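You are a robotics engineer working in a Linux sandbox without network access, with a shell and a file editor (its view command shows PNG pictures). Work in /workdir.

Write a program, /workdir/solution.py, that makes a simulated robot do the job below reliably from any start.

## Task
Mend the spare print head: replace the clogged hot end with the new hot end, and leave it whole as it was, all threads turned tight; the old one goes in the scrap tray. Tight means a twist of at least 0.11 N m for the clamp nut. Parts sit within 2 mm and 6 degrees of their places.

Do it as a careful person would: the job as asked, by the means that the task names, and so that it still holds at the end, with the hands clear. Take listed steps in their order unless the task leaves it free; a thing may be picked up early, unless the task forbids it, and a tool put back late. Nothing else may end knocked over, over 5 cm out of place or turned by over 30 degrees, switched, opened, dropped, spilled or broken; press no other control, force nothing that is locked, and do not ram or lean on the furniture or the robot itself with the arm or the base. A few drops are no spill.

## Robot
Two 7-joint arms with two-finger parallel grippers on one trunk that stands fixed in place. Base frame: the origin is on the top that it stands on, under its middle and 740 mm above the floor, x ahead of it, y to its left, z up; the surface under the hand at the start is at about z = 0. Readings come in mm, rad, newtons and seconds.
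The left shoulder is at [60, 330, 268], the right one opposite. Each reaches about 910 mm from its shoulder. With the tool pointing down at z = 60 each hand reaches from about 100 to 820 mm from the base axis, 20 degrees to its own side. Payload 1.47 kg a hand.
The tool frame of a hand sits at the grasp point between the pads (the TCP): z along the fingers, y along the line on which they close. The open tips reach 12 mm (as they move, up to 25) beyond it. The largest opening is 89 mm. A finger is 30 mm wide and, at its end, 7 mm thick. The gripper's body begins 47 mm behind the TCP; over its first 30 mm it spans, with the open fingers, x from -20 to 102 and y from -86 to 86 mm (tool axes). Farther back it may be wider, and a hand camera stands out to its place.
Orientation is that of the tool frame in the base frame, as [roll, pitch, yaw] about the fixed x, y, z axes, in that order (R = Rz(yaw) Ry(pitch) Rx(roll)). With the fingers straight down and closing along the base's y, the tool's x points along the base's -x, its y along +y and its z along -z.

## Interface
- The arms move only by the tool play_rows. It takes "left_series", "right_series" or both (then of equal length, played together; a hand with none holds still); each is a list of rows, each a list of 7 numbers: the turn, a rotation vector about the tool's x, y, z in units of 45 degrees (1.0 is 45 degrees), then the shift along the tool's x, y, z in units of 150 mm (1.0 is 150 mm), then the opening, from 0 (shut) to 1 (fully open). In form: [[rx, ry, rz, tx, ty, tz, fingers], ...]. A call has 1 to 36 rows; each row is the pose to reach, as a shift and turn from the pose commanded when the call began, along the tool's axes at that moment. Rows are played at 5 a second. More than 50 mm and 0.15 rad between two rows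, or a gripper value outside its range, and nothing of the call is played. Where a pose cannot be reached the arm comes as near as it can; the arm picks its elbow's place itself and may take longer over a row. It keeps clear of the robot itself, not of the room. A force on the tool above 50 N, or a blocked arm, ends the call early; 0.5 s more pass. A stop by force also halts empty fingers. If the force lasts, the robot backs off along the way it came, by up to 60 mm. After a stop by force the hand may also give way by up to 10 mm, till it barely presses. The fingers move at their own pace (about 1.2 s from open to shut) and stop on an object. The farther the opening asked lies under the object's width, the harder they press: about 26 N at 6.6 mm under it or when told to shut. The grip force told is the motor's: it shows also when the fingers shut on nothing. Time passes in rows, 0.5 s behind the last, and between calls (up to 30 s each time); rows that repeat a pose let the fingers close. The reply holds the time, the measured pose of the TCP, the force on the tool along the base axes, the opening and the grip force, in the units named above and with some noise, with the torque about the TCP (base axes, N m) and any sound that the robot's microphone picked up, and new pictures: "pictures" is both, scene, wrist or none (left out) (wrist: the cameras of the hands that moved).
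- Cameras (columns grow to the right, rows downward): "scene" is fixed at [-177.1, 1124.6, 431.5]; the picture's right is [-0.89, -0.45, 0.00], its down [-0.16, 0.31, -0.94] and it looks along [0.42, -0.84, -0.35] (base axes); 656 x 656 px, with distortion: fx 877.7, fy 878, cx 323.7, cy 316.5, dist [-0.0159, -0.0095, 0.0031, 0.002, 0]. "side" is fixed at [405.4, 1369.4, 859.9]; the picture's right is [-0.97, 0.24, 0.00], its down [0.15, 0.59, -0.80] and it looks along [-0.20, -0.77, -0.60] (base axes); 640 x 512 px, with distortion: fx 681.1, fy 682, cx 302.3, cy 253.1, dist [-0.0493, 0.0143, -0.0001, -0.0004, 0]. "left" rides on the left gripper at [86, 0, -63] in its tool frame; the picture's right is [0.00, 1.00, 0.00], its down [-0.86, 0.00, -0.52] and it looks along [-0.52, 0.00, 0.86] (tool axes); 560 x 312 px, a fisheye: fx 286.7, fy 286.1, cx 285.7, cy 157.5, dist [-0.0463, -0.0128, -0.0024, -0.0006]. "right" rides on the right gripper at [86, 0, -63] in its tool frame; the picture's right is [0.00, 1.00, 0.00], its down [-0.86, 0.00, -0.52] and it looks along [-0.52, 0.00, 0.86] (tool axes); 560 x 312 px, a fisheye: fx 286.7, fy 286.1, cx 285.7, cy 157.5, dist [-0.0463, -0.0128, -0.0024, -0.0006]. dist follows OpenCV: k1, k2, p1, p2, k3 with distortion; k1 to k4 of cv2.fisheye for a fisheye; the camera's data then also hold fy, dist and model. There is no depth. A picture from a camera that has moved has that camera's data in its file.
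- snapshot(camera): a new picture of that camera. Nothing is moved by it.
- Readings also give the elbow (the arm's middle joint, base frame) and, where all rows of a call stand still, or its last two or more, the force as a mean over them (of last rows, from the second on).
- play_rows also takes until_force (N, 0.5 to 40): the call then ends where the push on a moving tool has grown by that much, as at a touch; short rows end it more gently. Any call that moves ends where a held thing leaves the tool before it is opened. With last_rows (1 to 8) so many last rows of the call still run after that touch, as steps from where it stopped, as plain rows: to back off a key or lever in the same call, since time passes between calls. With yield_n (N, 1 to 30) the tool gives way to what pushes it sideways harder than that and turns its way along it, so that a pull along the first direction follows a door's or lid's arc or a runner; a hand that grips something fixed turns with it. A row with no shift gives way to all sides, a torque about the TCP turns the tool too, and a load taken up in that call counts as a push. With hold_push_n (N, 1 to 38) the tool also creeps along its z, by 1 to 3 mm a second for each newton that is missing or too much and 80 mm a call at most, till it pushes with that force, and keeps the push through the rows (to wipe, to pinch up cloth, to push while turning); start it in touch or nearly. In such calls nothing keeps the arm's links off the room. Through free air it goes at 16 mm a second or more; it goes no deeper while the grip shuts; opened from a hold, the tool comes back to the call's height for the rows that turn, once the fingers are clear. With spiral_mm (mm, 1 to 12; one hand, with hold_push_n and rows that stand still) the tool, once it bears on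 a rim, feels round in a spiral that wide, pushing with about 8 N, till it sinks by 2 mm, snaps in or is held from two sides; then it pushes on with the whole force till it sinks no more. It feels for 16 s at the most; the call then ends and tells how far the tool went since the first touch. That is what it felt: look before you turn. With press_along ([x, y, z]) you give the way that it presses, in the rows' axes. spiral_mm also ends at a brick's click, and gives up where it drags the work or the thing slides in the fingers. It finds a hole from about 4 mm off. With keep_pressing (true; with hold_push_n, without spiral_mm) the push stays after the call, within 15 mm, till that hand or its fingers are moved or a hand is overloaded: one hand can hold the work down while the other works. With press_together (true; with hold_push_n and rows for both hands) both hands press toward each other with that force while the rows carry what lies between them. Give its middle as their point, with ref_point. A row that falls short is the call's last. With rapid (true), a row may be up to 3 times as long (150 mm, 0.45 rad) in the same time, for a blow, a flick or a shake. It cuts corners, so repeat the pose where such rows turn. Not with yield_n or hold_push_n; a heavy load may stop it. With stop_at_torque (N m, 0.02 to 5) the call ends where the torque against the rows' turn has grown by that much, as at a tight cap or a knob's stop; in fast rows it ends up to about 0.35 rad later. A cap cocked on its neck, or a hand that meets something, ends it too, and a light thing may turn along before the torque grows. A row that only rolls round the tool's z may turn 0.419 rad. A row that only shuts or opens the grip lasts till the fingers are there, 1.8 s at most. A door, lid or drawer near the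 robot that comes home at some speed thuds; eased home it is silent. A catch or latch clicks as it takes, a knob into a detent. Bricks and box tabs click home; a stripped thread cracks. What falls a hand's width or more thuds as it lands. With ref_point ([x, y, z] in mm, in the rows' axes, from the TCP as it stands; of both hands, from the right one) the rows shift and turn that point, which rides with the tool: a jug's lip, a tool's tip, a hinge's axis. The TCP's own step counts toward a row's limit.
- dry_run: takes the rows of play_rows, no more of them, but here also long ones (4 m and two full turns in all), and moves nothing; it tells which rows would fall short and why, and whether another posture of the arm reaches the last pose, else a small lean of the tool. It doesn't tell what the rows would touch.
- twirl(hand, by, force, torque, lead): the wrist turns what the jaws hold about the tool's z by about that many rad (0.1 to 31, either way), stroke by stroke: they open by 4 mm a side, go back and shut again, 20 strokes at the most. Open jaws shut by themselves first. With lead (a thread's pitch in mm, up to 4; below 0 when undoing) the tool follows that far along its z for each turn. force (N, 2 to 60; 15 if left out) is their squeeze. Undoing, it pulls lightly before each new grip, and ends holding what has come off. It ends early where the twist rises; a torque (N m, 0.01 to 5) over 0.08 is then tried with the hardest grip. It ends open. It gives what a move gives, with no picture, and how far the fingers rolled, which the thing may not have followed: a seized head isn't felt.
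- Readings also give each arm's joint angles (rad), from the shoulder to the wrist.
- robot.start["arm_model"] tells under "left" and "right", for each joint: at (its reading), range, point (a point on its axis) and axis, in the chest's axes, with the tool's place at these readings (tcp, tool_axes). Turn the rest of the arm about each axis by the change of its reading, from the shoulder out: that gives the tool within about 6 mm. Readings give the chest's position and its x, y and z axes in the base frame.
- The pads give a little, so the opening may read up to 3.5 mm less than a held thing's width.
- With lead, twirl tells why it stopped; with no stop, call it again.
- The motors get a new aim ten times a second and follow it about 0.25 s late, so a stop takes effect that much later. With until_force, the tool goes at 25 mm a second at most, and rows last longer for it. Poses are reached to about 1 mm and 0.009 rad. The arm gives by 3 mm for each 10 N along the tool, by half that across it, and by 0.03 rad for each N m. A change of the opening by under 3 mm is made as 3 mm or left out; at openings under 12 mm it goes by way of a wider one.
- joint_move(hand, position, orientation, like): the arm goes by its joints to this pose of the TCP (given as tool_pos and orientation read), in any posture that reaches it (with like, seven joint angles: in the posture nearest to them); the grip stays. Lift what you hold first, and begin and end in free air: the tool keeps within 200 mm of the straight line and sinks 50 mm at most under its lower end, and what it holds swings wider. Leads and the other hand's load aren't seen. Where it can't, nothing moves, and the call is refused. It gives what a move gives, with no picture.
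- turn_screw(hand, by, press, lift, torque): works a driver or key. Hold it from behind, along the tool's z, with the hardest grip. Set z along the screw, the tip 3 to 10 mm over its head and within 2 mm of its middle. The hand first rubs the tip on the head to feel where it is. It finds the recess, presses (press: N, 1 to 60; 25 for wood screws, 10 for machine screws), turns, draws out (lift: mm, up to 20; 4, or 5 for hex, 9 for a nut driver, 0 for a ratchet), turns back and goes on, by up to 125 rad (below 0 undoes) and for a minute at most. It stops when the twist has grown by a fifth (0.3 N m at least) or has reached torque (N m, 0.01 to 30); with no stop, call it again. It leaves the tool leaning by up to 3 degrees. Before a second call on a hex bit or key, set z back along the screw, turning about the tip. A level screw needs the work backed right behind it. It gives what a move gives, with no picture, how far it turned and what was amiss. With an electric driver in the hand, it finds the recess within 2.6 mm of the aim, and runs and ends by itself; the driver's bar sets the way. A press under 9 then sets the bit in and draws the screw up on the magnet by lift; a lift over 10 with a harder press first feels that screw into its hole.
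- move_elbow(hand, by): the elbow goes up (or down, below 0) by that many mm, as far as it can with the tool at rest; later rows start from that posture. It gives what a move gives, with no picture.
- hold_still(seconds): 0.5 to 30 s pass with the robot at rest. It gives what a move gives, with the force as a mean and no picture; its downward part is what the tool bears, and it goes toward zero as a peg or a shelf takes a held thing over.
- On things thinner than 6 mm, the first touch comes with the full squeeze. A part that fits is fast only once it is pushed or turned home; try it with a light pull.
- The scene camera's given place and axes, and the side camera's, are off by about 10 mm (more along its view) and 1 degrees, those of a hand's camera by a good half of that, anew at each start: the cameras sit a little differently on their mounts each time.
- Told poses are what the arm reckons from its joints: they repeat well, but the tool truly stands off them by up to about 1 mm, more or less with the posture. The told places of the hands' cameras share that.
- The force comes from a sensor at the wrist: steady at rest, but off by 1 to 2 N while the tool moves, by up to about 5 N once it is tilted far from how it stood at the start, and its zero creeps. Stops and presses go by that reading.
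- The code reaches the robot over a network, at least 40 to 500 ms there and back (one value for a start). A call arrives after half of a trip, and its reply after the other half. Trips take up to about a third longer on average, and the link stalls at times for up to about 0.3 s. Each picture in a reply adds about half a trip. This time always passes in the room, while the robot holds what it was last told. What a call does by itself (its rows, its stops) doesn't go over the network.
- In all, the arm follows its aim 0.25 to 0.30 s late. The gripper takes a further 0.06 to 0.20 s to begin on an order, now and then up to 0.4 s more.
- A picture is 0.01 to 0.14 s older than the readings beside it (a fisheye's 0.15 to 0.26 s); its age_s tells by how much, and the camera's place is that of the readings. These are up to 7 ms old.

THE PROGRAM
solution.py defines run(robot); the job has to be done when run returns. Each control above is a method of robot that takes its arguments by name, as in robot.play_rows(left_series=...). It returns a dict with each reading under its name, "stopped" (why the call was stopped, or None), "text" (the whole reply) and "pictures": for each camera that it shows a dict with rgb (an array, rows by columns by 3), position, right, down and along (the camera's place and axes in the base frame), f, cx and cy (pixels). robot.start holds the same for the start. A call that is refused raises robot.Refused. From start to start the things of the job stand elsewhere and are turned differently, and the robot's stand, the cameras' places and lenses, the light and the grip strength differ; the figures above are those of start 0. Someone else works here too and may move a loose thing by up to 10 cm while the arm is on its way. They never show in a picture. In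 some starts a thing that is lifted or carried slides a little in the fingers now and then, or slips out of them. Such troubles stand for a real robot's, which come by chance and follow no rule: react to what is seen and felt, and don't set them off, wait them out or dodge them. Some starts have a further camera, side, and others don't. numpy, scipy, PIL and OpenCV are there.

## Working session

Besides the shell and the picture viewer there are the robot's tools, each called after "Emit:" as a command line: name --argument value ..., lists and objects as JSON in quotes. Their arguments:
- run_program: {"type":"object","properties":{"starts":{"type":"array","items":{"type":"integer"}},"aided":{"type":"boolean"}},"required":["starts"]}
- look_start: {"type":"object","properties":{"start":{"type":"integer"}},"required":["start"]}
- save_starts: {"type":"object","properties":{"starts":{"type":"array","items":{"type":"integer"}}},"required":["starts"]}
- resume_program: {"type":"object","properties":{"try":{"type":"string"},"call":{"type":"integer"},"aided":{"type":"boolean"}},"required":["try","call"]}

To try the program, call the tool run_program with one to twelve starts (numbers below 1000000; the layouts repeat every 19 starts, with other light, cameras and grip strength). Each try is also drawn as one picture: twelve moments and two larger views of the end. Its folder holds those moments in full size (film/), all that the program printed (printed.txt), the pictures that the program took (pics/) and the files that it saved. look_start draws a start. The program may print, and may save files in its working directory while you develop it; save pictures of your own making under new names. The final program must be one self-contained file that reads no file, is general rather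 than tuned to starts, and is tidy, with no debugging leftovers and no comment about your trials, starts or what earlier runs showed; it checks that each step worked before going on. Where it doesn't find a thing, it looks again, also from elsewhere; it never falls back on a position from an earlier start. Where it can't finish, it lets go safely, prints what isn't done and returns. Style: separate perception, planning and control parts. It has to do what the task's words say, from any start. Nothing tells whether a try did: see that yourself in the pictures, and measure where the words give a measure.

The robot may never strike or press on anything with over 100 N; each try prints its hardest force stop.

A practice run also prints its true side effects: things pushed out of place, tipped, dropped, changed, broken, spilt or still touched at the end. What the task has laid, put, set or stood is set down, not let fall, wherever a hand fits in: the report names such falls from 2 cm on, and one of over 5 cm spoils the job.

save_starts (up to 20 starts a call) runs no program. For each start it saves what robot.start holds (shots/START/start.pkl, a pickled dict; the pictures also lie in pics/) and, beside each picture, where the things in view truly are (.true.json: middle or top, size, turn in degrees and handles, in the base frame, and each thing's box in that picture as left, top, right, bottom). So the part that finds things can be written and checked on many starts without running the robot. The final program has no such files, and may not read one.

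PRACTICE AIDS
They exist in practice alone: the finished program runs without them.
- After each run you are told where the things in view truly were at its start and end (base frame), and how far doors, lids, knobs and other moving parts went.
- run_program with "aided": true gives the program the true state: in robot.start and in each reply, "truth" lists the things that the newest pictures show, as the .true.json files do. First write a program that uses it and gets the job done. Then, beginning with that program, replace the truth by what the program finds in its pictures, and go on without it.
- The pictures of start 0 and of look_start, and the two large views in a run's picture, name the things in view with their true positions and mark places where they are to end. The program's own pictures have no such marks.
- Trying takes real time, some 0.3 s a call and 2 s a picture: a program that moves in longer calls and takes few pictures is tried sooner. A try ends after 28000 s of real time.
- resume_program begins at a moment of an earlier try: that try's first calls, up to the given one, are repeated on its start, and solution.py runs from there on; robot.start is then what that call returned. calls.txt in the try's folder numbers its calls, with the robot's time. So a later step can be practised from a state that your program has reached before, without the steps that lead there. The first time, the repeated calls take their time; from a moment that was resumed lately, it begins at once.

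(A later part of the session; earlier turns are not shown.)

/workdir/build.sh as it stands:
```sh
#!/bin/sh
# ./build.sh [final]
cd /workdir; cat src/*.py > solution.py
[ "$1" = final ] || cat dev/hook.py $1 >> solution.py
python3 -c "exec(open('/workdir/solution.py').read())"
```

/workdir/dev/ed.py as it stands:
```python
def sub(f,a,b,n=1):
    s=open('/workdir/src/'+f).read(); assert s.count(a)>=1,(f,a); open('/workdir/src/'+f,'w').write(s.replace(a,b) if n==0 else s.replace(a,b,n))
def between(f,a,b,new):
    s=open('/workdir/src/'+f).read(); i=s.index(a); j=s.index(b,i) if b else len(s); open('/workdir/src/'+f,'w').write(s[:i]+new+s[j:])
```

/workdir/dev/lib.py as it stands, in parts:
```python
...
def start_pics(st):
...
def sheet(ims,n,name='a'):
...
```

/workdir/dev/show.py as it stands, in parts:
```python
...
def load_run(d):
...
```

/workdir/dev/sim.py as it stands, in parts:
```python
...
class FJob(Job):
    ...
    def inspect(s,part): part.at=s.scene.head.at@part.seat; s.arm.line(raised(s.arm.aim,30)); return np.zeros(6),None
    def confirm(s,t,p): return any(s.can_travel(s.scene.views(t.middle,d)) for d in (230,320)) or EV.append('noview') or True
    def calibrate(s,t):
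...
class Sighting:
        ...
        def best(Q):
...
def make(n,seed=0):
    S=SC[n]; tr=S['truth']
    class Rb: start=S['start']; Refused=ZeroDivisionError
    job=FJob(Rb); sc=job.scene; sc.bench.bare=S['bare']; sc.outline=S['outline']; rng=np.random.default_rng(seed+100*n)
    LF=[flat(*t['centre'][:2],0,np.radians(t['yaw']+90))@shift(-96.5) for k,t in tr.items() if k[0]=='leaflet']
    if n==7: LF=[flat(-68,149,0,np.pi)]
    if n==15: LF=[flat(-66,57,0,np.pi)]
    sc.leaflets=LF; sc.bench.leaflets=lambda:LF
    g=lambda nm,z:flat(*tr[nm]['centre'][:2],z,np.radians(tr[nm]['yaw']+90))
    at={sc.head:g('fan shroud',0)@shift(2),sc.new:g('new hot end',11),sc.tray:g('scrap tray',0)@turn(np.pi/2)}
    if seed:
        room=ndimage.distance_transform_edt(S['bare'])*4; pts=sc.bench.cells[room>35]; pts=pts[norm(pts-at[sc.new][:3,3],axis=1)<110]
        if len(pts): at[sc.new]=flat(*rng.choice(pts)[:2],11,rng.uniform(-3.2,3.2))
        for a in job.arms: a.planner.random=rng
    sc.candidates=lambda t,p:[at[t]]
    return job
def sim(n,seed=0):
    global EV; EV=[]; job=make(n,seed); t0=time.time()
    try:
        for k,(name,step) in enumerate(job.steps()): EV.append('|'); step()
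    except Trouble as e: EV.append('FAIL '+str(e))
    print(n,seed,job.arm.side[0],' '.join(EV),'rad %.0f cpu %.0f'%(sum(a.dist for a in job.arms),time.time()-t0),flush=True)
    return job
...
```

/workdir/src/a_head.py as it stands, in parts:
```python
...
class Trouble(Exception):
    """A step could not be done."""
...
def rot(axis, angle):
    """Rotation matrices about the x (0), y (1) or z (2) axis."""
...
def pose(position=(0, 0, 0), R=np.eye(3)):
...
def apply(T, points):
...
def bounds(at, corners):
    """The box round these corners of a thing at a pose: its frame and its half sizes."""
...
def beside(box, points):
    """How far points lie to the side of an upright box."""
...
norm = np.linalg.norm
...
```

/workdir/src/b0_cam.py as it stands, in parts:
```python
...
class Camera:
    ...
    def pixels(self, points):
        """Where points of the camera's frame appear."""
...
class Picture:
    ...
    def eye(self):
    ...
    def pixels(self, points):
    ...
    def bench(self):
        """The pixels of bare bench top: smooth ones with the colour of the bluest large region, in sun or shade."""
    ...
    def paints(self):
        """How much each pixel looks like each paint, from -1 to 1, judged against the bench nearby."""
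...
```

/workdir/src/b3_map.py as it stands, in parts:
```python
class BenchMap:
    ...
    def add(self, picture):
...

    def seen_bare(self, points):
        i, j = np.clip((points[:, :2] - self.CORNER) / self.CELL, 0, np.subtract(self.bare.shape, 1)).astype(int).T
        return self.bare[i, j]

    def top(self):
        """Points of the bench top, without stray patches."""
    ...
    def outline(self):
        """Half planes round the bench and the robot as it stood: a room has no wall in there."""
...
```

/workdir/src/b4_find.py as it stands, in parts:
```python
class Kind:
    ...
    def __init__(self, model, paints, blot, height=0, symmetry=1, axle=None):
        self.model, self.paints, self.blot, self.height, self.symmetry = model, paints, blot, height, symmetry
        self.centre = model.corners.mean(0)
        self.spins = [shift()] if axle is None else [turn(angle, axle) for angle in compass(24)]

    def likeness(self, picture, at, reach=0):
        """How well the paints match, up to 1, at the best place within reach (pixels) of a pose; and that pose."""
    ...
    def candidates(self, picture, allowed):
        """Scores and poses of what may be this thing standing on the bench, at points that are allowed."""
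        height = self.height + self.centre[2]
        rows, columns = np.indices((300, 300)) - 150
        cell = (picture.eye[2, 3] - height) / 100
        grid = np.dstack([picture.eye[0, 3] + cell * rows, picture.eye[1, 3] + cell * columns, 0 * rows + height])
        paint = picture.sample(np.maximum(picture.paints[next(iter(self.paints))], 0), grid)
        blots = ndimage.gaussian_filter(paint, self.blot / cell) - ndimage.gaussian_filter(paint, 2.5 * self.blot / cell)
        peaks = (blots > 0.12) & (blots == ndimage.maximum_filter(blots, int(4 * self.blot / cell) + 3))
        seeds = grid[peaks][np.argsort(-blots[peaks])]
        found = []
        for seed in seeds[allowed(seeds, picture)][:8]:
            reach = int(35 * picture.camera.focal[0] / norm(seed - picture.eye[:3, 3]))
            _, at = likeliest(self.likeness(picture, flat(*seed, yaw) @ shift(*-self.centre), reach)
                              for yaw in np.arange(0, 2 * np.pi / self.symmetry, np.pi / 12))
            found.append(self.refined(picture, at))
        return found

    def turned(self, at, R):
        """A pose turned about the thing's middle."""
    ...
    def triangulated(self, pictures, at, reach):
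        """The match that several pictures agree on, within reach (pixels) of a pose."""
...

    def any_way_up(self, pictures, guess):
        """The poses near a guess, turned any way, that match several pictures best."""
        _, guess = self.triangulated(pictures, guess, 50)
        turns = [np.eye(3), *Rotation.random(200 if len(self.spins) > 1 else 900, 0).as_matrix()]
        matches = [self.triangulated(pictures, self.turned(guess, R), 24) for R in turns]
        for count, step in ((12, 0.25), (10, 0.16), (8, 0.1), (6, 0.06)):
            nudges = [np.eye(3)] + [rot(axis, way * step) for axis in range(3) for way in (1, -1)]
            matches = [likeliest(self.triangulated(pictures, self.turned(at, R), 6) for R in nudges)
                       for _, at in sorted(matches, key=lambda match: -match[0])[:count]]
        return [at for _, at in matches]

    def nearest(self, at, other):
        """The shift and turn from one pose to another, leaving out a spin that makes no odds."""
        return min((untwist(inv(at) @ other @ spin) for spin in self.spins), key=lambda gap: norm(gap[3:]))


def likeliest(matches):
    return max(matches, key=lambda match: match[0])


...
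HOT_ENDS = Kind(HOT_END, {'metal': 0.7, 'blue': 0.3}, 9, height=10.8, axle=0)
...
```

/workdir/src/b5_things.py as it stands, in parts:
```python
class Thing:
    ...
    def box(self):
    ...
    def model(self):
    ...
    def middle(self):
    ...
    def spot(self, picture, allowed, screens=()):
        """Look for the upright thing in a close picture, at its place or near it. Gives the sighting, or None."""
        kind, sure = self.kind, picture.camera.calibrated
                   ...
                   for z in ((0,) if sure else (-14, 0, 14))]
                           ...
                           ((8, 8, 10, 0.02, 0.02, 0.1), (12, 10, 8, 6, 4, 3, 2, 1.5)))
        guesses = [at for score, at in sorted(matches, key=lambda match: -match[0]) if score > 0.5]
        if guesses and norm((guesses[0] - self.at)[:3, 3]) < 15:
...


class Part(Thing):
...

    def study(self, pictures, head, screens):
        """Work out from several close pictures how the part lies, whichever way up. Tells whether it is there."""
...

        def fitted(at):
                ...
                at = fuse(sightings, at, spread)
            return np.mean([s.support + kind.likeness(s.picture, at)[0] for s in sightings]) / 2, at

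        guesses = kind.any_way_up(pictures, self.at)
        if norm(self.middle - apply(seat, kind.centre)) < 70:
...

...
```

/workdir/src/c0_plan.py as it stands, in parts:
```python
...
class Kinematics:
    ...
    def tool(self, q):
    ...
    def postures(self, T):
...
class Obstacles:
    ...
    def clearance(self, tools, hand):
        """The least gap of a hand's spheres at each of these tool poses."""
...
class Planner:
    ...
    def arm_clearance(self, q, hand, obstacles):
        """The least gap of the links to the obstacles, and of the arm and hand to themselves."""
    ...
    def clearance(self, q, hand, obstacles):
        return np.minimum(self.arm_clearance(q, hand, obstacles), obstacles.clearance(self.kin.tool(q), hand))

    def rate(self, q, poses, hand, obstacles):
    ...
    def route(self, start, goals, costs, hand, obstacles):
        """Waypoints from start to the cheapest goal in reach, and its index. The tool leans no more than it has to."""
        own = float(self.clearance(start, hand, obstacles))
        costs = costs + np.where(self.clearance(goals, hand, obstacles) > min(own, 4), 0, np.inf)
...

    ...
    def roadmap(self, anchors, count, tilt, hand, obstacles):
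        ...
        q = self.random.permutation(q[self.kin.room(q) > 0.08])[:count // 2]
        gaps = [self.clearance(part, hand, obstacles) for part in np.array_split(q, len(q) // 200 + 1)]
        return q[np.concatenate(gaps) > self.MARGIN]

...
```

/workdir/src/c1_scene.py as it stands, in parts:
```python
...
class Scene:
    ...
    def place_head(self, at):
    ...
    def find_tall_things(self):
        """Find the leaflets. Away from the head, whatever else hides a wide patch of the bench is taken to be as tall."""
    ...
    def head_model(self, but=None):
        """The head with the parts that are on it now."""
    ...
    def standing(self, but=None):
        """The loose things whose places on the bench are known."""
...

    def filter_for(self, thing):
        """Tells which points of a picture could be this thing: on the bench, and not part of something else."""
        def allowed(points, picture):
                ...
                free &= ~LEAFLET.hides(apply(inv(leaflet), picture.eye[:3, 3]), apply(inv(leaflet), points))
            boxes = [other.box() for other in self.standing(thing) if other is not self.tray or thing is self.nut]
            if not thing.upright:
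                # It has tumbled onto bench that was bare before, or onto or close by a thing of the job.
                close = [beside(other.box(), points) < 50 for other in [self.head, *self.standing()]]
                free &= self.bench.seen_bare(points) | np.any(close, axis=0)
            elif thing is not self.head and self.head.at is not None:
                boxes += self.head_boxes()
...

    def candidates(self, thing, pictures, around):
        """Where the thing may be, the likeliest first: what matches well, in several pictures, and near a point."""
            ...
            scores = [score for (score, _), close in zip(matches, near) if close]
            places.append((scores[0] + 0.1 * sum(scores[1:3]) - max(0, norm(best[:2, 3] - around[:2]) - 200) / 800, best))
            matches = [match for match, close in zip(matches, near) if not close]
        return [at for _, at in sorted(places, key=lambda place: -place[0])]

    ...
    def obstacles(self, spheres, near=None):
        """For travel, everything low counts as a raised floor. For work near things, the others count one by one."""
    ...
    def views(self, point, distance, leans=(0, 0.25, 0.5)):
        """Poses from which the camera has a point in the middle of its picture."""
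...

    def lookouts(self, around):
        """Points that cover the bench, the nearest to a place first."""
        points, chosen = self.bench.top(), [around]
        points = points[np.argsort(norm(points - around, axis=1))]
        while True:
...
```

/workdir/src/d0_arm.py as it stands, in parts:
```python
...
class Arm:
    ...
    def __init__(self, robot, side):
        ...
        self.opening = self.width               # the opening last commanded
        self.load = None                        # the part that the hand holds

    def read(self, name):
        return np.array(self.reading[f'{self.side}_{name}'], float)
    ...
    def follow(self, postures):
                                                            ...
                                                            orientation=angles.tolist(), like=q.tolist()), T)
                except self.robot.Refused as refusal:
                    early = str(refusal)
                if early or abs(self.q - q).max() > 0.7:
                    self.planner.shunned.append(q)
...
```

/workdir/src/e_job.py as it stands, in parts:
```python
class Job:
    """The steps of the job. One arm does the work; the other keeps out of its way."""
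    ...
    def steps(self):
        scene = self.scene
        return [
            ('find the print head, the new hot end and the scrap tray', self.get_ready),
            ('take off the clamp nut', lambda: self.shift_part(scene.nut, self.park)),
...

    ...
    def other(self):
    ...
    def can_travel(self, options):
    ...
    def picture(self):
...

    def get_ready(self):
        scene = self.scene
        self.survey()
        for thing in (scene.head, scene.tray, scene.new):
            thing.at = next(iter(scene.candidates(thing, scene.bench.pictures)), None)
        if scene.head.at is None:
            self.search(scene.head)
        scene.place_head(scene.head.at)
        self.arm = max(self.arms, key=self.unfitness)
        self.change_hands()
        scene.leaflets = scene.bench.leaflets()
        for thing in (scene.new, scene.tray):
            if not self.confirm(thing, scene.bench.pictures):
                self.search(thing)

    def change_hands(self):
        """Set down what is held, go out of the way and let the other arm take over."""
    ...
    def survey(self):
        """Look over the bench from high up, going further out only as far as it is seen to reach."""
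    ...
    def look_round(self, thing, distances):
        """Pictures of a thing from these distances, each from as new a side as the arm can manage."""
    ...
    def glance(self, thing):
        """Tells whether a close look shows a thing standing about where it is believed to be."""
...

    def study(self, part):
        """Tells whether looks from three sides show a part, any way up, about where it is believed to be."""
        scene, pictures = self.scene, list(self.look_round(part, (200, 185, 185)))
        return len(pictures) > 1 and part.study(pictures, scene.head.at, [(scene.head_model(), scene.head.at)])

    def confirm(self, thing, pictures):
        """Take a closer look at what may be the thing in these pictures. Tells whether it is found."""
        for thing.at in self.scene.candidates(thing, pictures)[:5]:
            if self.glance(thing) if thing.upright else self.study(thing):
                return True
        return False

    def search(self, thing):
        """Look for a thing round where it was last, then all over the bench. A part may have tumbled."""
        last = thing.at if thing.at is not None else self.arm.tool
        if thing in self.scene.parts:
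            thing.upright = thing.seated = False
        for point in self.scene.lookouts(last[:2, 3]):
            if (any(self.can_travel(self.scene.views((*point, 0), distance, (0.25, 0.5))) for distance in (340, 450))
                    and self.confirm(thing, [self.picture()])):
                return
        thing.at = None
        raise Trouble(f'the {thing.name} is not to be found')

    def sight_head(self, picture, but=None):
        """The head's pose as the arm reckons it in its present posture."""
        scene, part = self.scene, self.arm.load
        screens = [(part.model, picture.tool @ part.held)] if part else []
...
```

```bash
cd /workdir; cat > /tmp/e.py <<'E'
exec(open('/workdir/dev/ed.py').read())
between('b4_find.py','    def any_way_up(','    def nearest(','''    def afloat(self, at, props):
        """A penalty for a pose that is sunk in the bench, or hangs over it and over the boxes of other things."""
        corners = apply(at, self.model.corners)
        ground = max([0] + [box[0][2, 3] + box[1][2] for box in props if beside(box, corners).min() == 0])
        return 0.015 * np.clip(max(corners[:, 2].min() - ground, -corners[:, 2].min()) - 3, 0, 10)

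    def any_way_up(self, pictures, guess, props):
        """The poses near a guess, turned any way, that match several pictures best."""
        def match(at, R, reach):
            score, at = self.triangulated(pictures, self.turned(at, R), reach)
            return score - self.afloat(at, props), at

        turns = [np.eye(3), *Rotation.random(200 if len(self.spins) > 1 else 900, 0).as_matrix()]
        _, found = likeliest(match(guess, R, 70) for R in turns[:40])
        guess = pose(apply(found - guess, self.centre)) @ guess
        matches = [match(guess, R, 24) for R in turns]
        for count, step in ((12, 0.25), (10, 0.16), (8, 0.1), (6, 0.06)):
            nudges = [np.eye(3)] + [rot(axis, way * step) for axis in range(3) for way in (1, -1)]
            matches = [likeliest(match(at, R, 6) for R in nudges) for _, at in ranked(matches)[:count]]
        return [at for _, at in matches]

''')
sub('b4_find.py','''def likeliest(matches):
''','''def ranked(matches):
    return sorted(matches, key=lambda match: -match[0])


def likeliest(matches):
''')
sub('b4_find.py','''        self.centre = model.corners.mean(0)
''','''        self.centre, self.paint = model.corners.mean(0), next(iter(paints))
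''')
sub('b4_find.py','picture.paints[next(iter(self.paints))]','picture.paints[self.paint]')
sub('b5_things.py','sorted(matches, key=lambda match: -match[0])','ranked(matches)')
sub('c1_scene.py','sorted(matches, key=lambda match: -match[0])','ranked(matches)')
sub('c1_scene.py','sorted(places, key=lambda place: -place[0])','ranked(places)')
sub('b5_things.py','def study(self, pictures, head, screens):','def study(self, pictures, head, screens, props):')
sub('b5_things.py','''kind.likeness(s.picture, at)[0] for s in sightings]) / 2, at''','''kind.likeness(s.picture, at)[0] for s in sightings]) / 2 - kind.afloat(at, props), at''')
sub('b5_things.py','kind.any_way_up(pictures, self.at)','kind.any_way_up(pictures, self.at, props)')
sub('c1_scene.py','''            boxes = [other.box() for other in self.standing(thing) if other is not self.tray or thing is self.nut]
''','''            boxes = [other.box() for other in self.standing(thing)
                     if other.kind.paint == thing.kind.paint or thing.upright and other is not self.tray]
''')
sub('c1_scene.py','''                close = [beside(other.box(), points) < 50 for other in [self.head, *self.standing()]]
                free &= self.bench.seen_bare(points) | np.any(close, axis=0)
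''','''                free &= self.bench.seen_bare(points) | np.any([beside(box, points) < 40 for box in self.props(thing)], axis=0)
''')
sub('c1_scene.py','''    def filter_for(self''','''    def props(self, part):
        """The boxes of the things that a part may have fallen onto."""
        return [bounds(self.head.at, [(-36, -75, 0), (34, 75, 81)])] + [thing.box() for thing in self.standing(part)]

    def filter_for(self''')
sub('c1_scene.py','''    def lookouts(self, around):
        """Points that cover the bench, the nearest to a place first."""
        points, chosen = self.bench.top(), [around]
''','''    def lookouts(self, around, radius):
        """Points that cover the bench within a radius of a place, the nearest first."""
        points, chosen = self.bench.top(), [around]
        points = points[norm(points - around, axis=1) < radius]
''')
between('e_job.py','    def get_ready(self):','    def change_hands','''    def get_ready(self):
        scene, pictures = self.scene, self.survey()
        scene.head.at = next(iter(scene.candidates(scene.head, pictures)), None)
        if scene.head.at is None:
            self.search(scene.head)
        scene.place_head(scene.head.at)
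        for thing in (scene.tray, scene.new):
            thing.at = next(iter(scene.candidates(thing, pictures, scene.head.middle)), None)
        self.arm = max(self.arms, key=self.unfitness)
        self.change_hands()
        scene.find_tall_things()
        for thing in (scene.new, scene.tray):
            if not self.confirm(thing, scene.bench.pictures, scene.head.middle):
                self.search(thing)

''')
sub('e_job.py','''        scene, pictures = self.scene, self.survey()
''','''        scene = self.scene
        self.survey()
''')
sub('e_job.py','scene.candidates(scene.head, pictures)','scene.candidates(scene.head, scene.bench.pictures)')
sub('e_job.py','scene.candidates(thing, pictures, scene.head.middle)), None','scene.candidates(thing, scene.bench.pictures, scene.head.middle)), None')
sub('c1_scene.py','def candidates(self, thing, pictures, around):','def candidates(self, thing, pictures, around=None):')
sub('c1_scene.py','''            places.append((scores[0] + 0.1 * sum(scores[1:3]) - max(0, norm(best[:2, 3] - around[:2]) - 200) / 800, best))
''','''            distance = 0 if around is None else norm(best[:2, 3] - around[:2])
            places.append((scores[0] + 0.1 * sum(scores[1:3]) - max(0, distance - 200) / 800, best))
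''')
between('e_job.py','    def study(self, part):','    def sight_head','''    def study(self, part):
        """Tells whether looks from three sides show a part, any way up, about where it is believed to be."""
        scene, pictures = self.scene, list(self.look_round(part, (200, 185, 185)))
        return len(pictures) > 1 and part.study(pictures, scene.head.at, [(scene.head_model(), scene.head.at)], scene.props(part))

    def confirm(self, thing, pictures, around, tried=()):
        """Take a closer look at what may be the thing in these pictures, but for what is tried. Tells whether it is found."""
        places = [at for at in self.scene.candidates(thing, pictures, around) if all(norm((at - other)[:2, 3]) > 25 for other in tried)]
        for thing.at in places[:5 if thing.upright else 3]:
            tried += (thing.at,)
            if self.glance(thing) if thing.upright else self.study(thing):
                return True
        return False

    def search(self, thing):
        """Look for a thing round where it was last, then farther off. A part may have tumbled."""
        last, tried = (thing.at if thing.at is not None else self.arm.tool)[:2, 3], []
        if thing in self.scene.parts:
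            thing.upright = thing.seated = False
        for point in self.scene.lookouts(last, np.inf if thing.at is None else 550):
            if (any(self.can_travel(self.scene.views((*point, 0), distance, (0.25, 0.5))) for distance in (340, 450))
                    and self.confirm(thing, [self.picture()], last, tried)):
                return
        thing.at = None
        raise Trouble(f'the {thing.name} is not to be found')

''')
E
python3 /tmp/e.py; ./build.sh; grep -n "DROP\|search\|confirm" runs/025_start81/log.txt | head -20; sed -n 325,345p runs/025_start81/log.txt | cut -c1-200
```

```text
29: confirm new_end [16] -> True 
33: confirm scrap_tray [17] -> True 
167:  DROP fan shroud from 138
170: search fan_shroud -> None 
173:  confirm fan_shroud [pic22] -> False 
183:  confirm fan_shroud [pic26] -> True 
212:  search fan_shroud -> None 
215:   confirm fan_shroud [pic30] -> True 
244:  search fan_shroud -> None 
247:   confirm fan_shroud [pic34] -> True 
269:  DROP fan shroud from 61
272: search fan_shroud -> None 
275:  confirm fan_shroud [pic40] -> True 
325:  DROP clogged hot end from 140
328: search clogged_end -> None 
330:  confirm clogged_end [pic50] -> False 
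375:  confirm clogged_end [pic64] -> True 
413:  search clogged_end -> None 
416:   confirm clogged_end [pic71] -> True 
468:  DROP new hot end from 54
  DROP clogged hot end from 140
  #413 t892 p2 [203.9, 266.7, 139.5] yaw 1 w 26.4 F [0.1, -0.2, 0.5] Mz 0.01 q [1.7, -0.3, -1.2, 2.5, 2.9, -1.0, -2.4] heard: thud err [0.3, 0.4, -0.3]
 #414 t894 p2 [203.9, 266.8, 139.5] yaw 1 w 34.3 F [0.1, -0.2, 0.5] Mz 0.01 q [1.7, -0.3, -1.2, 2.5, 2.9, -1.0, -2.4]  err [0.3, 0.5, -0.3]
 search clogged_end -> None 
  travel [24] -> 11 q [1.47, -0.93, -0.42, 2.64, 2.62, -1.22, -2.35]
  confirm clogged_end [pic50] -> False 
   study clogged_end -> False 
    travel [36] !! OutOfReach('no clear posture for the arm')
    travel [36] -> 11 q [0.77, 0.4, 1.1, 1.84, 2.75, -1.14, -1.66]
    travel [36] !! OutOfReach('no clear posture for the arm')
    travel [36] !! OutOfReach('no clear posture for the arm')
    travel [36] !! OutOfReach('no clear posture for the arm')
    travel [36] -> 0 q [0.72, 0.42, 1.2, 1.87, 2.71, -1.14, -1.07]
     #426 joint_move REFUSED it found no way there; nothing moved
     #428 joint_move REFUSED it found no way there; nothing moved
    study [pic51,pic52] (230.27 270.17 0.00 | 0.0 -0.0 0.0) [[,(230.27 270.17 0.00 | 0.0 -0.0 0.0)]] -> False (-69.53 -22.46 10.80 | 0.0 0.0 23.6) up 0 seat 0 score 0.33
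   study clogged_end -> False 
    travel [36] -> 15 q [-0.05, 0.19, 0.86, 2.3, 2.74, -0.94, -0.48]
    travel [36] !! OutOfReach('no clear posture for the arm')
     #437 t940 p2 [292.1, 197.9, 140.1] yaw 90 w 34.3 F [0.0, -0.1, 0.3] Mz 0.00 q [-0.1, 0.1, 0.9, 2.3, 2.8, -1.0, -0.6]  err [0.7, 0.1, 0.1]
    travel [36] -> 11 q [-0.96, 0.73, 2.02, 2.34, 2.46, -1.25, -2.24]
```

```bash
cd /workdir; cat > /tmp/e.py <<'E'
exec(open('/workdir/dev/ed.py').read())
between('e_job.py','    def confirm(self','    def sight_head','''    def confirm(self, thing, places):
        """Take a closer look at the places where a thing may be. Tells whether it is found."""
        for thing.at in places:
            if self.glance(thing) if thing.upright else self.study(thing):
                return True
        return False

    def search(self, thing):
        """Look for a thing round where it was last, then farther off. A part may have tumbled."""
        scene, tried = self.scene, []
        last, radius = (self.arm.tool[:2, 3], np.inf) if thing.at is None else (thing.at[:2, 3], 550)
        if thing in scene.parts:
            thing.upright = thing.seated = False
        for point in scene.lookouts(last, radius):
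            if any(self.can_travel(scene.views((*point, 0), distance, (0.25, 0.5))) for distance in (340, 450)):
                places = [at for at in scene.candidates(thing, [self.picture()], last)
                          if sum(norm((at - other)[:2, 3]) < 25 for other in tried) < 2][:3]
                tried += places
                if self.confirm(thing, places):
                    return
        thing.at = None
        raise Trouble(f'the {thing.name} is not to be found')

''')
sub('e_job.py','self.confirm(thing, scene.bench.pictures, scene.head.middle)','self.confirm(thing, scene.candidates(thing, scene.bench.pictures, scene.head.middle)[:5])')
E
python3 /tmp/e.py; ./build.sh
cat > dev/cand.py <<'E'
exec(open('/workdir/dev/hot.py').read())
import re
NM={'clamp_nut':'nut','fan_shroud':'shroud','clogged_end':'old','new_end':'new'}
def run1(r):
    P,D=load_run(r); st=D['start']; out=[]
    class Rb: start=st
    job=Job(Rb); sc=job.scene; b=sc.bench
    n=next((k for k,p in enumerate(P) if p.l['at']['print head'] is not None),len(P))
    if n==len(P): return ''
    for p in start_pics(st)+P[:n]: b.add(p)
    sc.outline=b.outline(); sc.place_head(P[n].l['at']['print head']); sc.find_tall_things(); done=n
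    def state(k,part):
        nonlocal done
        for p in P[done:k+1]:
            if p.l['held'] is None: b.add(p)
        done=max(done,k+1); at=P[k].l['at']; sc.head.at=at['print head']; sc.tray.at=at['scrap tray']
        for q in sc.parts:
            q.at=at[q.name]; q.seated=q.at is not None and norm((q.at-sc.head.at@q.seat)[:3,3])<2
        part.upright=part.seated=False
        return next((t for t in P[k].l['truth'] or [] if t['name']==part.name),None)
    L=open(f'/workdir/runs/{r}/log.txt').read().split('\n'); cnt=0; last=None; ns=0
    for i,l in enumerate(L):
        w=l.split()
        if not w: continue
        if w[0]=='search' and w[1] in NM: cnt=0; part=getattr(sc,NM[w[1]]); last=None
        if MODE=='c' and w[0]=='confirm' and w[1] in NM and 'pic' in w[2] and cnt<2:
            k=int(re.findall(r'pic(\d+)',w[2])[0]); cnt+=1; part=getattr(sc,NM[w[1]]); t=state(k,part)
            if last is None: last=part.at[:2,3]
            C=sc.candidates(part,[P[k]],last)
            d=[round(float(norm(apply(c,part.kind.centre)[:2]-t['centre'][:2]))) for c in C] if t else len(C)
            if not t or not d or d[0]>25: out.append(f'{r} {i+1} {w[1]} pic{k} {d} {t and (t["centre"],t["tilt"])}')
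            else: OK.append(1)
        if MODE=='s' and w[0]=='study' and w[1].startswith('[pic') and ns<7:
            K=[int(x) for x in re.findall(r'pic(\d+)',w[1])]; t=state(K[0],part)
            t=t or next((t for k in K for t in P[k].l['truth'] or [] if t['name']==part.name),None)
            if not t or norm(part.middle[:2]-t['centre'][:2])>60: continue
            ns+=1; t0=time.time(); ok=part.study([P[k] for k in K],sc.head.at,[(sc.head_model(),sc.head.at)],sc.props(part))
            mid=apply(part.at,(part.model.corners.max(0)+part.model.corners.min(0))/2); tilt=np.degrees(np.arccos(part.at[2,2])); e=mid-t['centre']
            bad=not ok or norm(e)>4.5 or (abs(tilt-t['tilt'])>12 and part.kind is not HOT_ENDS)
            if bad: out.append(f'{r} {i+1} {part.name} {K} {ok} e {e} tilt {tilt:.0f} true {t["centre"]} {t["tilt"]} seat {part.seated} {time.time()-t0:.0f}s')
            else: OK.append(1)
    out.append(f'{r} ok {len(OK)}'); OK.clear(); print('\n'.join(out),flush=True)
OK=[]; MODE=sys.argv[1]
if __name__=='__main__':
    import multiprocessing
    R=[os.path.basename(os.path.dirname(d)) for a in sys.argv[2:] for d in sorted(glob.glob(f'/workdir/runs/{a}*/pics.pkl'))]
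    with multiprocessing.Pool(2,maxtasksperchild=1) as Q: Q.map(run1,R,1)
E
export OMP_NUM_THREADS=1; time python3 dev/cand.py c 025_start7 025_start81 025_start84 025_start86 025_start90 025_start93 2>&1 | tail -60
```

```text
025_start76 145 clamp_nut pic18 [29] ([253.0, 356.0, 75.0], 0)
025_start76 238 clamp_nut pic36 [28] ([253.0, 356.0, 75.0], 0)
025_start76 ok 13
025_start77 146 clamp_nut pic18 [30] ([253.0, 356.0, 75.0], 0)
025_start77 405 new_end pic62 [154, 273, 438] ([201.0, 139.0, 11.0], 21)
025_start77 ok 5
025_start78 150 clamp_nut pic17 [31] ([139.0, -135.0, 75.0], 0)
025_start78 289 new_end pic41 [168, 404, 442, 386, 434] ([351.0, -236.0, 11.0], 16)
025_start78 ok 1
025_start81 173 fan_shroud pic22 [40] ([156.0, 211.0, 26.0], 167)
025_start81 215 fan_shroud pic30 [29] ([293.0, 123.0, 33.0], 90)
025_start81 330 clogged_end pic50 [199, 205, 267, 161, 179, 165, 361] ([58.0, 224.0, 11.0], 100)
025_start81 375 clogged_end pic64 [227, 14, 108, 79, 255, 437] ([58.0, 224.0, 11.0], 100)
025_start81 474 new_end pic82 [240, 88, 210] ([115.0, 214.0, 11.0], 0)
025_start81 ok 4
025_start86 146 clamp_nut pic18 [27] ([253.0, 256.0, 75.0], 0)
025_start86 177 clamp_nut pic24 [] ([175.0, 673.0, 11.0], 90)
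025_start86 179 clamp_nut pic25 [] ([175.0, 673.0, 11.0], 90)
025_start86 ok 11
025_start84 221 new_end pic30 [37, 137, 116, 154, 518] ([334.0, 196.0, 11.0], 11)
025_start84 ok 41
025_start90 ok 10
025_start93 232 fan_shroud pic32 [33] ([341.0, 72.0, 19.0], 180)
025_start93 242 fan_shroud pic36 [] ([341.0, 72.0, 19.0], 180)
025_start93 379 fan_shroud pic59 [35] ([358.0, 107.0, 19.0], 180)
025_start93 ok 9
real	0m41.397s
user	1m13.515s
sys	0m5.392s
```

```bash
cd /workdir; cat > /tmp/t.py <<'E'
exec(open('/workdir/dev/hot.py').read())
ims=[]
for r,k,c,paint in (('025_start77',62,(201,139,11),'metal'),('025_start78',41,(351,-236,11),'metal'),('025_start81',50,(58,224,11),'metal'),('025_start81',82,(115,214,11),'metal'),('025_start81',64,(58,224,11),'metal'),('025_start93',36,(341,72,19),'blue')):
    P,D=load_run(r); p=P[k]; im=bgr(p).copy(); u=tuple(p.pixels(np.array(c,float)).astype(int).tolist()); cv2.circle(im,u,30,(0,255,255),1)
    m=np.dstack([(p.paints[paint]*127+128).astype(np.uint8)]*3); m[p.bench,1]=90; cv2.circle(m,u,30,(0,255,255),1)
    ims+=[cv2.resize(x,(400,223),interpolation=cv2.INTER_AREA) for x in (im,m)]
sheet(ims,4)
E
python3 /tmp/t.py
```

```text
(no output)
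```

View /workdir/v/a.png

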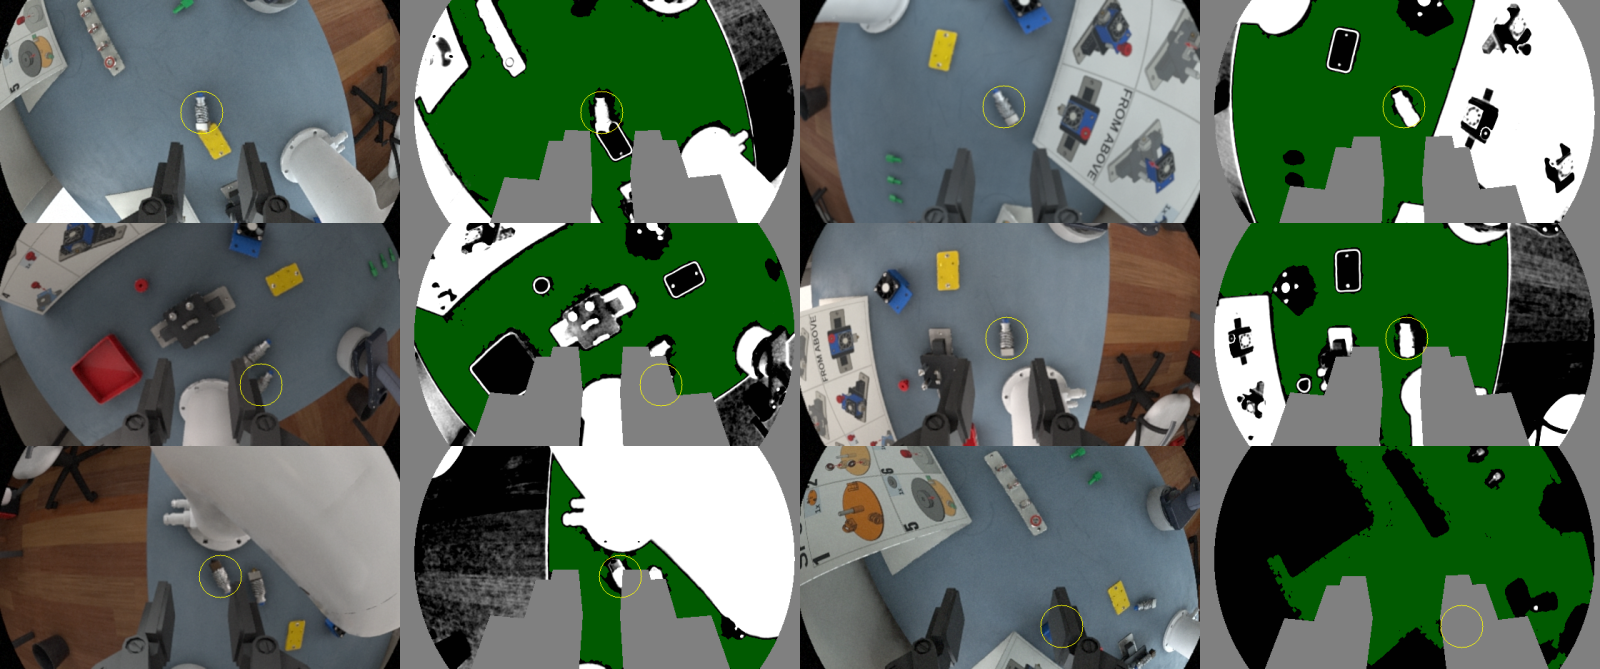

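```bash
cd /workdir; cat > /tmp/e.py <<'E'
exec(open('/workdir/dev/ed.py').read())
sub('b3_map.py','''    def seen_bare(self''','''    def count_as_bare(self, box):
        self.bare |= beside(box, self.cells) < 15

    def seen_bare(self''')
sub('e_job.py','''                self.search(thing)

    def change_hands''','''                self.search(thing)
        scene.bench.count_as_bare(scene.new.box())

    def change_hands''')
E
python3 /tmp/e.py; ./build.sh; sed -i "s/sc.find_tall_things(); done=n/sc.find_tall_things(); done=n; sc.new.at=P[min(len(P)-1,n+9)].l['at']['new hot end']; b.count_as_bare(sc.new.box())/" dev/cand.py
export OMP_NUM_THREADS=1; python3 dev/cand.py c 025_start77 025_start78 025_start81 2>&1 | tail -60;  time python3 dev/cand.py s 025 2>&1 | tail -60
```

```text
025_start78 150 clamp_nut pic17 [31] ([139.0, -135.0, 75.0], 0)
025_start78 ok 2
025_start77 146 clamp_nut pic18 [30] ([253.0, 356.0, 75.0], 0)
025_start77 ok 6
025_start81 173 fan_shroud pic22 [40] ([156.0, 211.0, 26.0], 167)
025_start81 215 fan_shroud pic30 [29] ([293.0, 123.0, 33.0], 90)
025_start81 330 clogged_end pic50 [199, 205, 267, 161, 179, 165, 361] ([58.0, 224.0, 11.0], 100)
025_start81 375 clogged_end pic64 [227, 14, 108, 79, 255, 437] ([58.0, 224.0, 11.0], 100)
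025_start81 ok 5
025_start76 153 clamp nut [19, 20, 21] True e [ 0.1  -0.38 -4.95] tilt 0 true [253.0, 356.0, 75.0] 0 seat True 3s
025_start76 184 clamp nut [25, 26, 27] True e [ 0.1  -0.38 -4.95] tilt 0 true [253.0, 356.0, 75.0] 0 seat True 3s
025_start76 215 clamp nut [31, 32, 33] True e [ 0.1  -0.38 -4.95] tilt 0 true [253.0, 356.0, 75.0] 0 seat True 3s
025_start76 246 clamp nut [37, 38, 39] True e [ 0.1  -0.38 -4.95] tilt 0 true [253.0, 356.0, 75.0] 0 seat True 3s
025_start76 ok 3
025_start78 158 clamp nut [18, 19, 20] True e [ 0.12327744 -0.06300013 -4.95001768] tilt 0 true [139.0, -135.0, 75.0] 0 seat True 3s
025_start78 ok 2
025_start77 154 clamp nut [19, 20, 21] True e [ 0.24  0.09 -4.95] tilt 0 true [253.0, 356.0, 75.0] 0 seat True 3s
025_start77 ok 6
025_start84 ok 7
025_start81 390 clogged hot end [66, 67, 68] True e [ 64.34450937 -20.07695468  -0.2       ] tilt 0 true [58.0, 224.0, 11.0] 100 seat False 6s
025_start81 ok 6
025_start86 154 clamp nut [19, 20, 21] True e [ 0.42110578  0.64367642 -4.95001023] tilt 0 true [253.0, 256.0, 75.0] 0 seat True 3s
025_start86 ok 6
025_start85 1073 clogged hot end [152, 153, 154] True e [49.73312926 19.01789005 -0.2       ] tilt 0 true [64.0, 178.0, 11.0] 85 seat False 5s
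025_start85 ok 6
025_start90 154 clamp nut [19, 20, 21] True e [ 2.34629721e-01 -8.68464118e-05 -4.95000746e+00] tilt 0 true [253.0, 256.0, 75.0] 0 seat True 3s
025_start90 185 clamp nut [25, 26, 27] True e [ 2.34629721e-01 -8.68464118e-05 -4.95000746e+00] tilt 0 true [253.0, 256.0, 75.0] 0 seat True 3s
025_start90 ok 5
025_start94 1338 new hot end [170, 171, 172] False e [ 34.11476091 -18.57855441  -0.2       ] tilt 0 true [284.0, 46.0, 11.0] 169 seat False 6s
025_start94 ok 2
025_start93 ok 7
real	6m11.243s
user	11m15.256s
sys	0m7.424s
```

```bash
cd /workdir; cat > /tmp/e.py <<'E'
exec(open('/workdir/dev/ed.py').read())
between('b4_find.py','    def afloat(','    def any_way_up','')
sub('b4_find.py','''def any_way_up(self, pictures, guess, props):
        """The poses near a guess, turned any way, that match several pictures best."""''','''def any_way_up(self, pictures, guess, doubt):
        """The poses near a guess, turned any way, that match several pictures best and are least in doubt."""''')
sub('b4_find.py','self.afloat(at, props)','doubt(at)')
sub('b5_things.py','screens, props):','screens, doubt):')
sub('b5_things.py','kind.afloat(at, props)','doubt(at)')
sub('b5_things.py','self.at, props)','self.at, doubt)')
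sub('e_job.py','''        return len(pictures) > 1 and part.study(pictures, scene.head.at, [(scene.head_model(), scene.head.at)], scene.props(part))''',
'''        screens = [(scene.head_model(), scene.head.at)]
        return len(pictures) > 1 and part.study(pictures, scene.head.at, screens, scene.doubt_for(part))''')
sub('c1_scene.py','''    def filter_for(self''','''    def doubt_for(self, part):
        """Gives a penalty for poses of a loose part: sunk in the bench, hanging in the air, or where its twin lies."""
        props, twins = self.props(part), [other.middle for other in self.standing(part) if other.kind is part.kind]

        def doubt(at):
            corners = apply(at, part.model.corners)
            ground = max([0] + [frame[2, 3] + half[2] for frame, half in props if beside((frame, half), corners).min() == 0])
            error = max(corners[:, 2].min() - ground, -corners[:, 2].min())
            return 0.015 * np.clip(error - 3, 0, 10) + any(norm(corners.mean(0) - twin) < 18 for twin in twins)
        return doubt

    def filter_for(self''')
sub('d0_arm.py','''                except self.robot.Refused as refusal:
                    early = str(refusal)
''','''                    self.bumps += bool(self.reading['stopped'] or 'leant on' in self.reading['text'])
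                except self.robot.Refused as refusal:
                    early = str(refusal)
                if self.bumps > 2:
                    raise Trouble(f'the {self.side} arm keeps meeting things that it has not seen')
''')
sub('d0_arm.py','''        self.load = None                        # the part that the hand holds
''','''        self.load = None                        # the part that the hand holds
        self.bumps = 0                          # how often it has met something on a way that was planned as clear
''')
E
python3 /tmp/e.py; ./build.sh; sed -i 's/sc.props(part))/sc.doubt_for(part))/' dev/cand.py; sed -i 's/def confirm(s,t,p): return/def confirm(s,t,p): t.at=p[0]; return/; s/sc.candidates=lambda t,p:/sc.candidates=lambda t,p,a=None:/' dev/sim.py
export OMP_NUM_THREADS=1; time python3 dev/cand.py s 025_start81 025_start85 024 2>&1 | grep -v "seat True" | tail -60
```

```text
025_start81 ok 7
024_start57 ok 0
025_start85 1073 clogged hot end [152, 153, 154] False e [-0.7   3.79 -0.2 ] tilt 0 true [64.0, 178.0, 11.0] 85 seat False 6s
025_start85 ok 6
024_start58 ok 0
024_start65 ok 0
024_start66 ok 0
024_start67 ok 0
024_start68 ok 0
024_start70 ok 0
024_start71 ok 0
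024_start72 ok 0
024_start74 ok 0
024_start75 ok 0
real	2m39.721s
user	5m6.282s
sys	0m8.436s
```

```bash
cd /workdir; cat > /tmp/e.py <<'E'
exec(open('/workdir/dev/ed.py').read())
sub('c0_plan.py','''        return np.minimum(self.arm_clearance(q, hand, obstacles), obstacles.clearance(self.kin.tool(q), hand))
''','''        """The least gap of the whole arm in each of these postures."""
        return np.concatenate([np.minimum(self.arm_clearance(batch, hand, obstacles), obstacles.clearance(self.kin.tool(batch), hand))
                               for batch in np.array_split(q, len(q) // 200 + 1)])
''')
sub('c0_plan.py','own = float(self.clearance(start, hand, obstacles))','own = self.clearance(start[None], hand, obstacles)[0]')
sub('c0_plan.py','''        gaps = [self.clearance(part, hand, obstacles) for part in np.array_split(q, len(q) // 200 + 1)]
        return q[np.concatenate(gaps) > self.MARGIN]''','''        return q[self.clearance(q, hand, obstacles) > self.MARGIN]''')
E
python3 /tmp/e.py; ./build.sh; sed -i "s/'rad %.0f cpu %.0f'%(sum(a.dist for a in job.arms),time.time()-t0)/'rad %.0f cpu %.0f MB %d'%(sum(a.dist for a in job.arms),time.time()-t0,__import__('resource').getrusage(0).ru_maxrss\/\/1024)/" dev/sim.py; export OMP_NUM_THREADS=1; time python3 dev/sim.py [0] 2>&1 | tail -40
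```

```text
0 0 l | 8.2 inf swap | -2.6 | | | | | 2.6 rad 33 cpu 25 MB 120
1 0 l | 2.3 inf swap | -2.6 | | | | | 2.6 rad 29 cpu 29 MB 119
3 0 l | 2.2 inf swap | -2.6 | | | | | 2.6 rad 27 cpu 23 MB 126
2 0 r | inf 3.6 swap | -2.6 | | tilt | | | 2.6 rad 37 cpu 56 MB 126
4 0 l | 6.7 inf swap | -2.6 | | | | | 2.6 rad 33 cpu 30 MB 126
6 0 r | 24.3 12.9 swap | -2.6 | | | | | 2.6 rad 40 cpu 22 MB 126
5 0 l | 3.8 inf swap | -2.6 | | | | | 2.6 rad 21 cpu 25 MB 126
8 0 l | 1.3 inf swap | -2.6 | | | | | 2.6 rad 29 cpu 26 MB 126
7 0 l | 8.5 10.0 swap | -2.6 | | | | | 2.6 rad 25 cpu 28 MB 126
10 0 l | 3.3 inf swap | -2.6 | | | | | 2.6 rad 26 cpu 27 MB 126
9 0 l | 3.6 21.6 swap | -2.6 | | tilt | | | 2.6 rad 32 cpu 28 MB 127
12 0 l | 3.4 inf swap | -2.6 | | | | | 2.6 rad 38 cpu 28 MB 127
11 0 l | 5.7 inf swap | -2.6 | | | | | 2.6 rad 29 cpu 29 MB 127
13 0 l | 7.3 inf swap | -2.6 | | | | | 2.6 rad 35 cpu 25 MB 127
14 0 l | 1.3 inf swap | -2.6 | | | | | 2.6 rad 34 cpu 31 MB 127
16 0 l | 4.1 inf swap | -2.6 | | | | | 2.6 rad 27 cpu 22 MB 127
15 0 l | 3.7 5.1 swap | -2.6 | | | | | 2.6 rad 32 cpu 35 MB 127
17 0 l | 1.3 inf swap | -2.6 | | | | | 2.6 rad 31 cpu 28 MB 127
18 0 l | 2.5 4.0 swap | -2.6 | | | | | 2.0 rad 21 cpu 28 MB 127
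real	4m36.217s
user	8m51.759s
sys	0m8.452s
```

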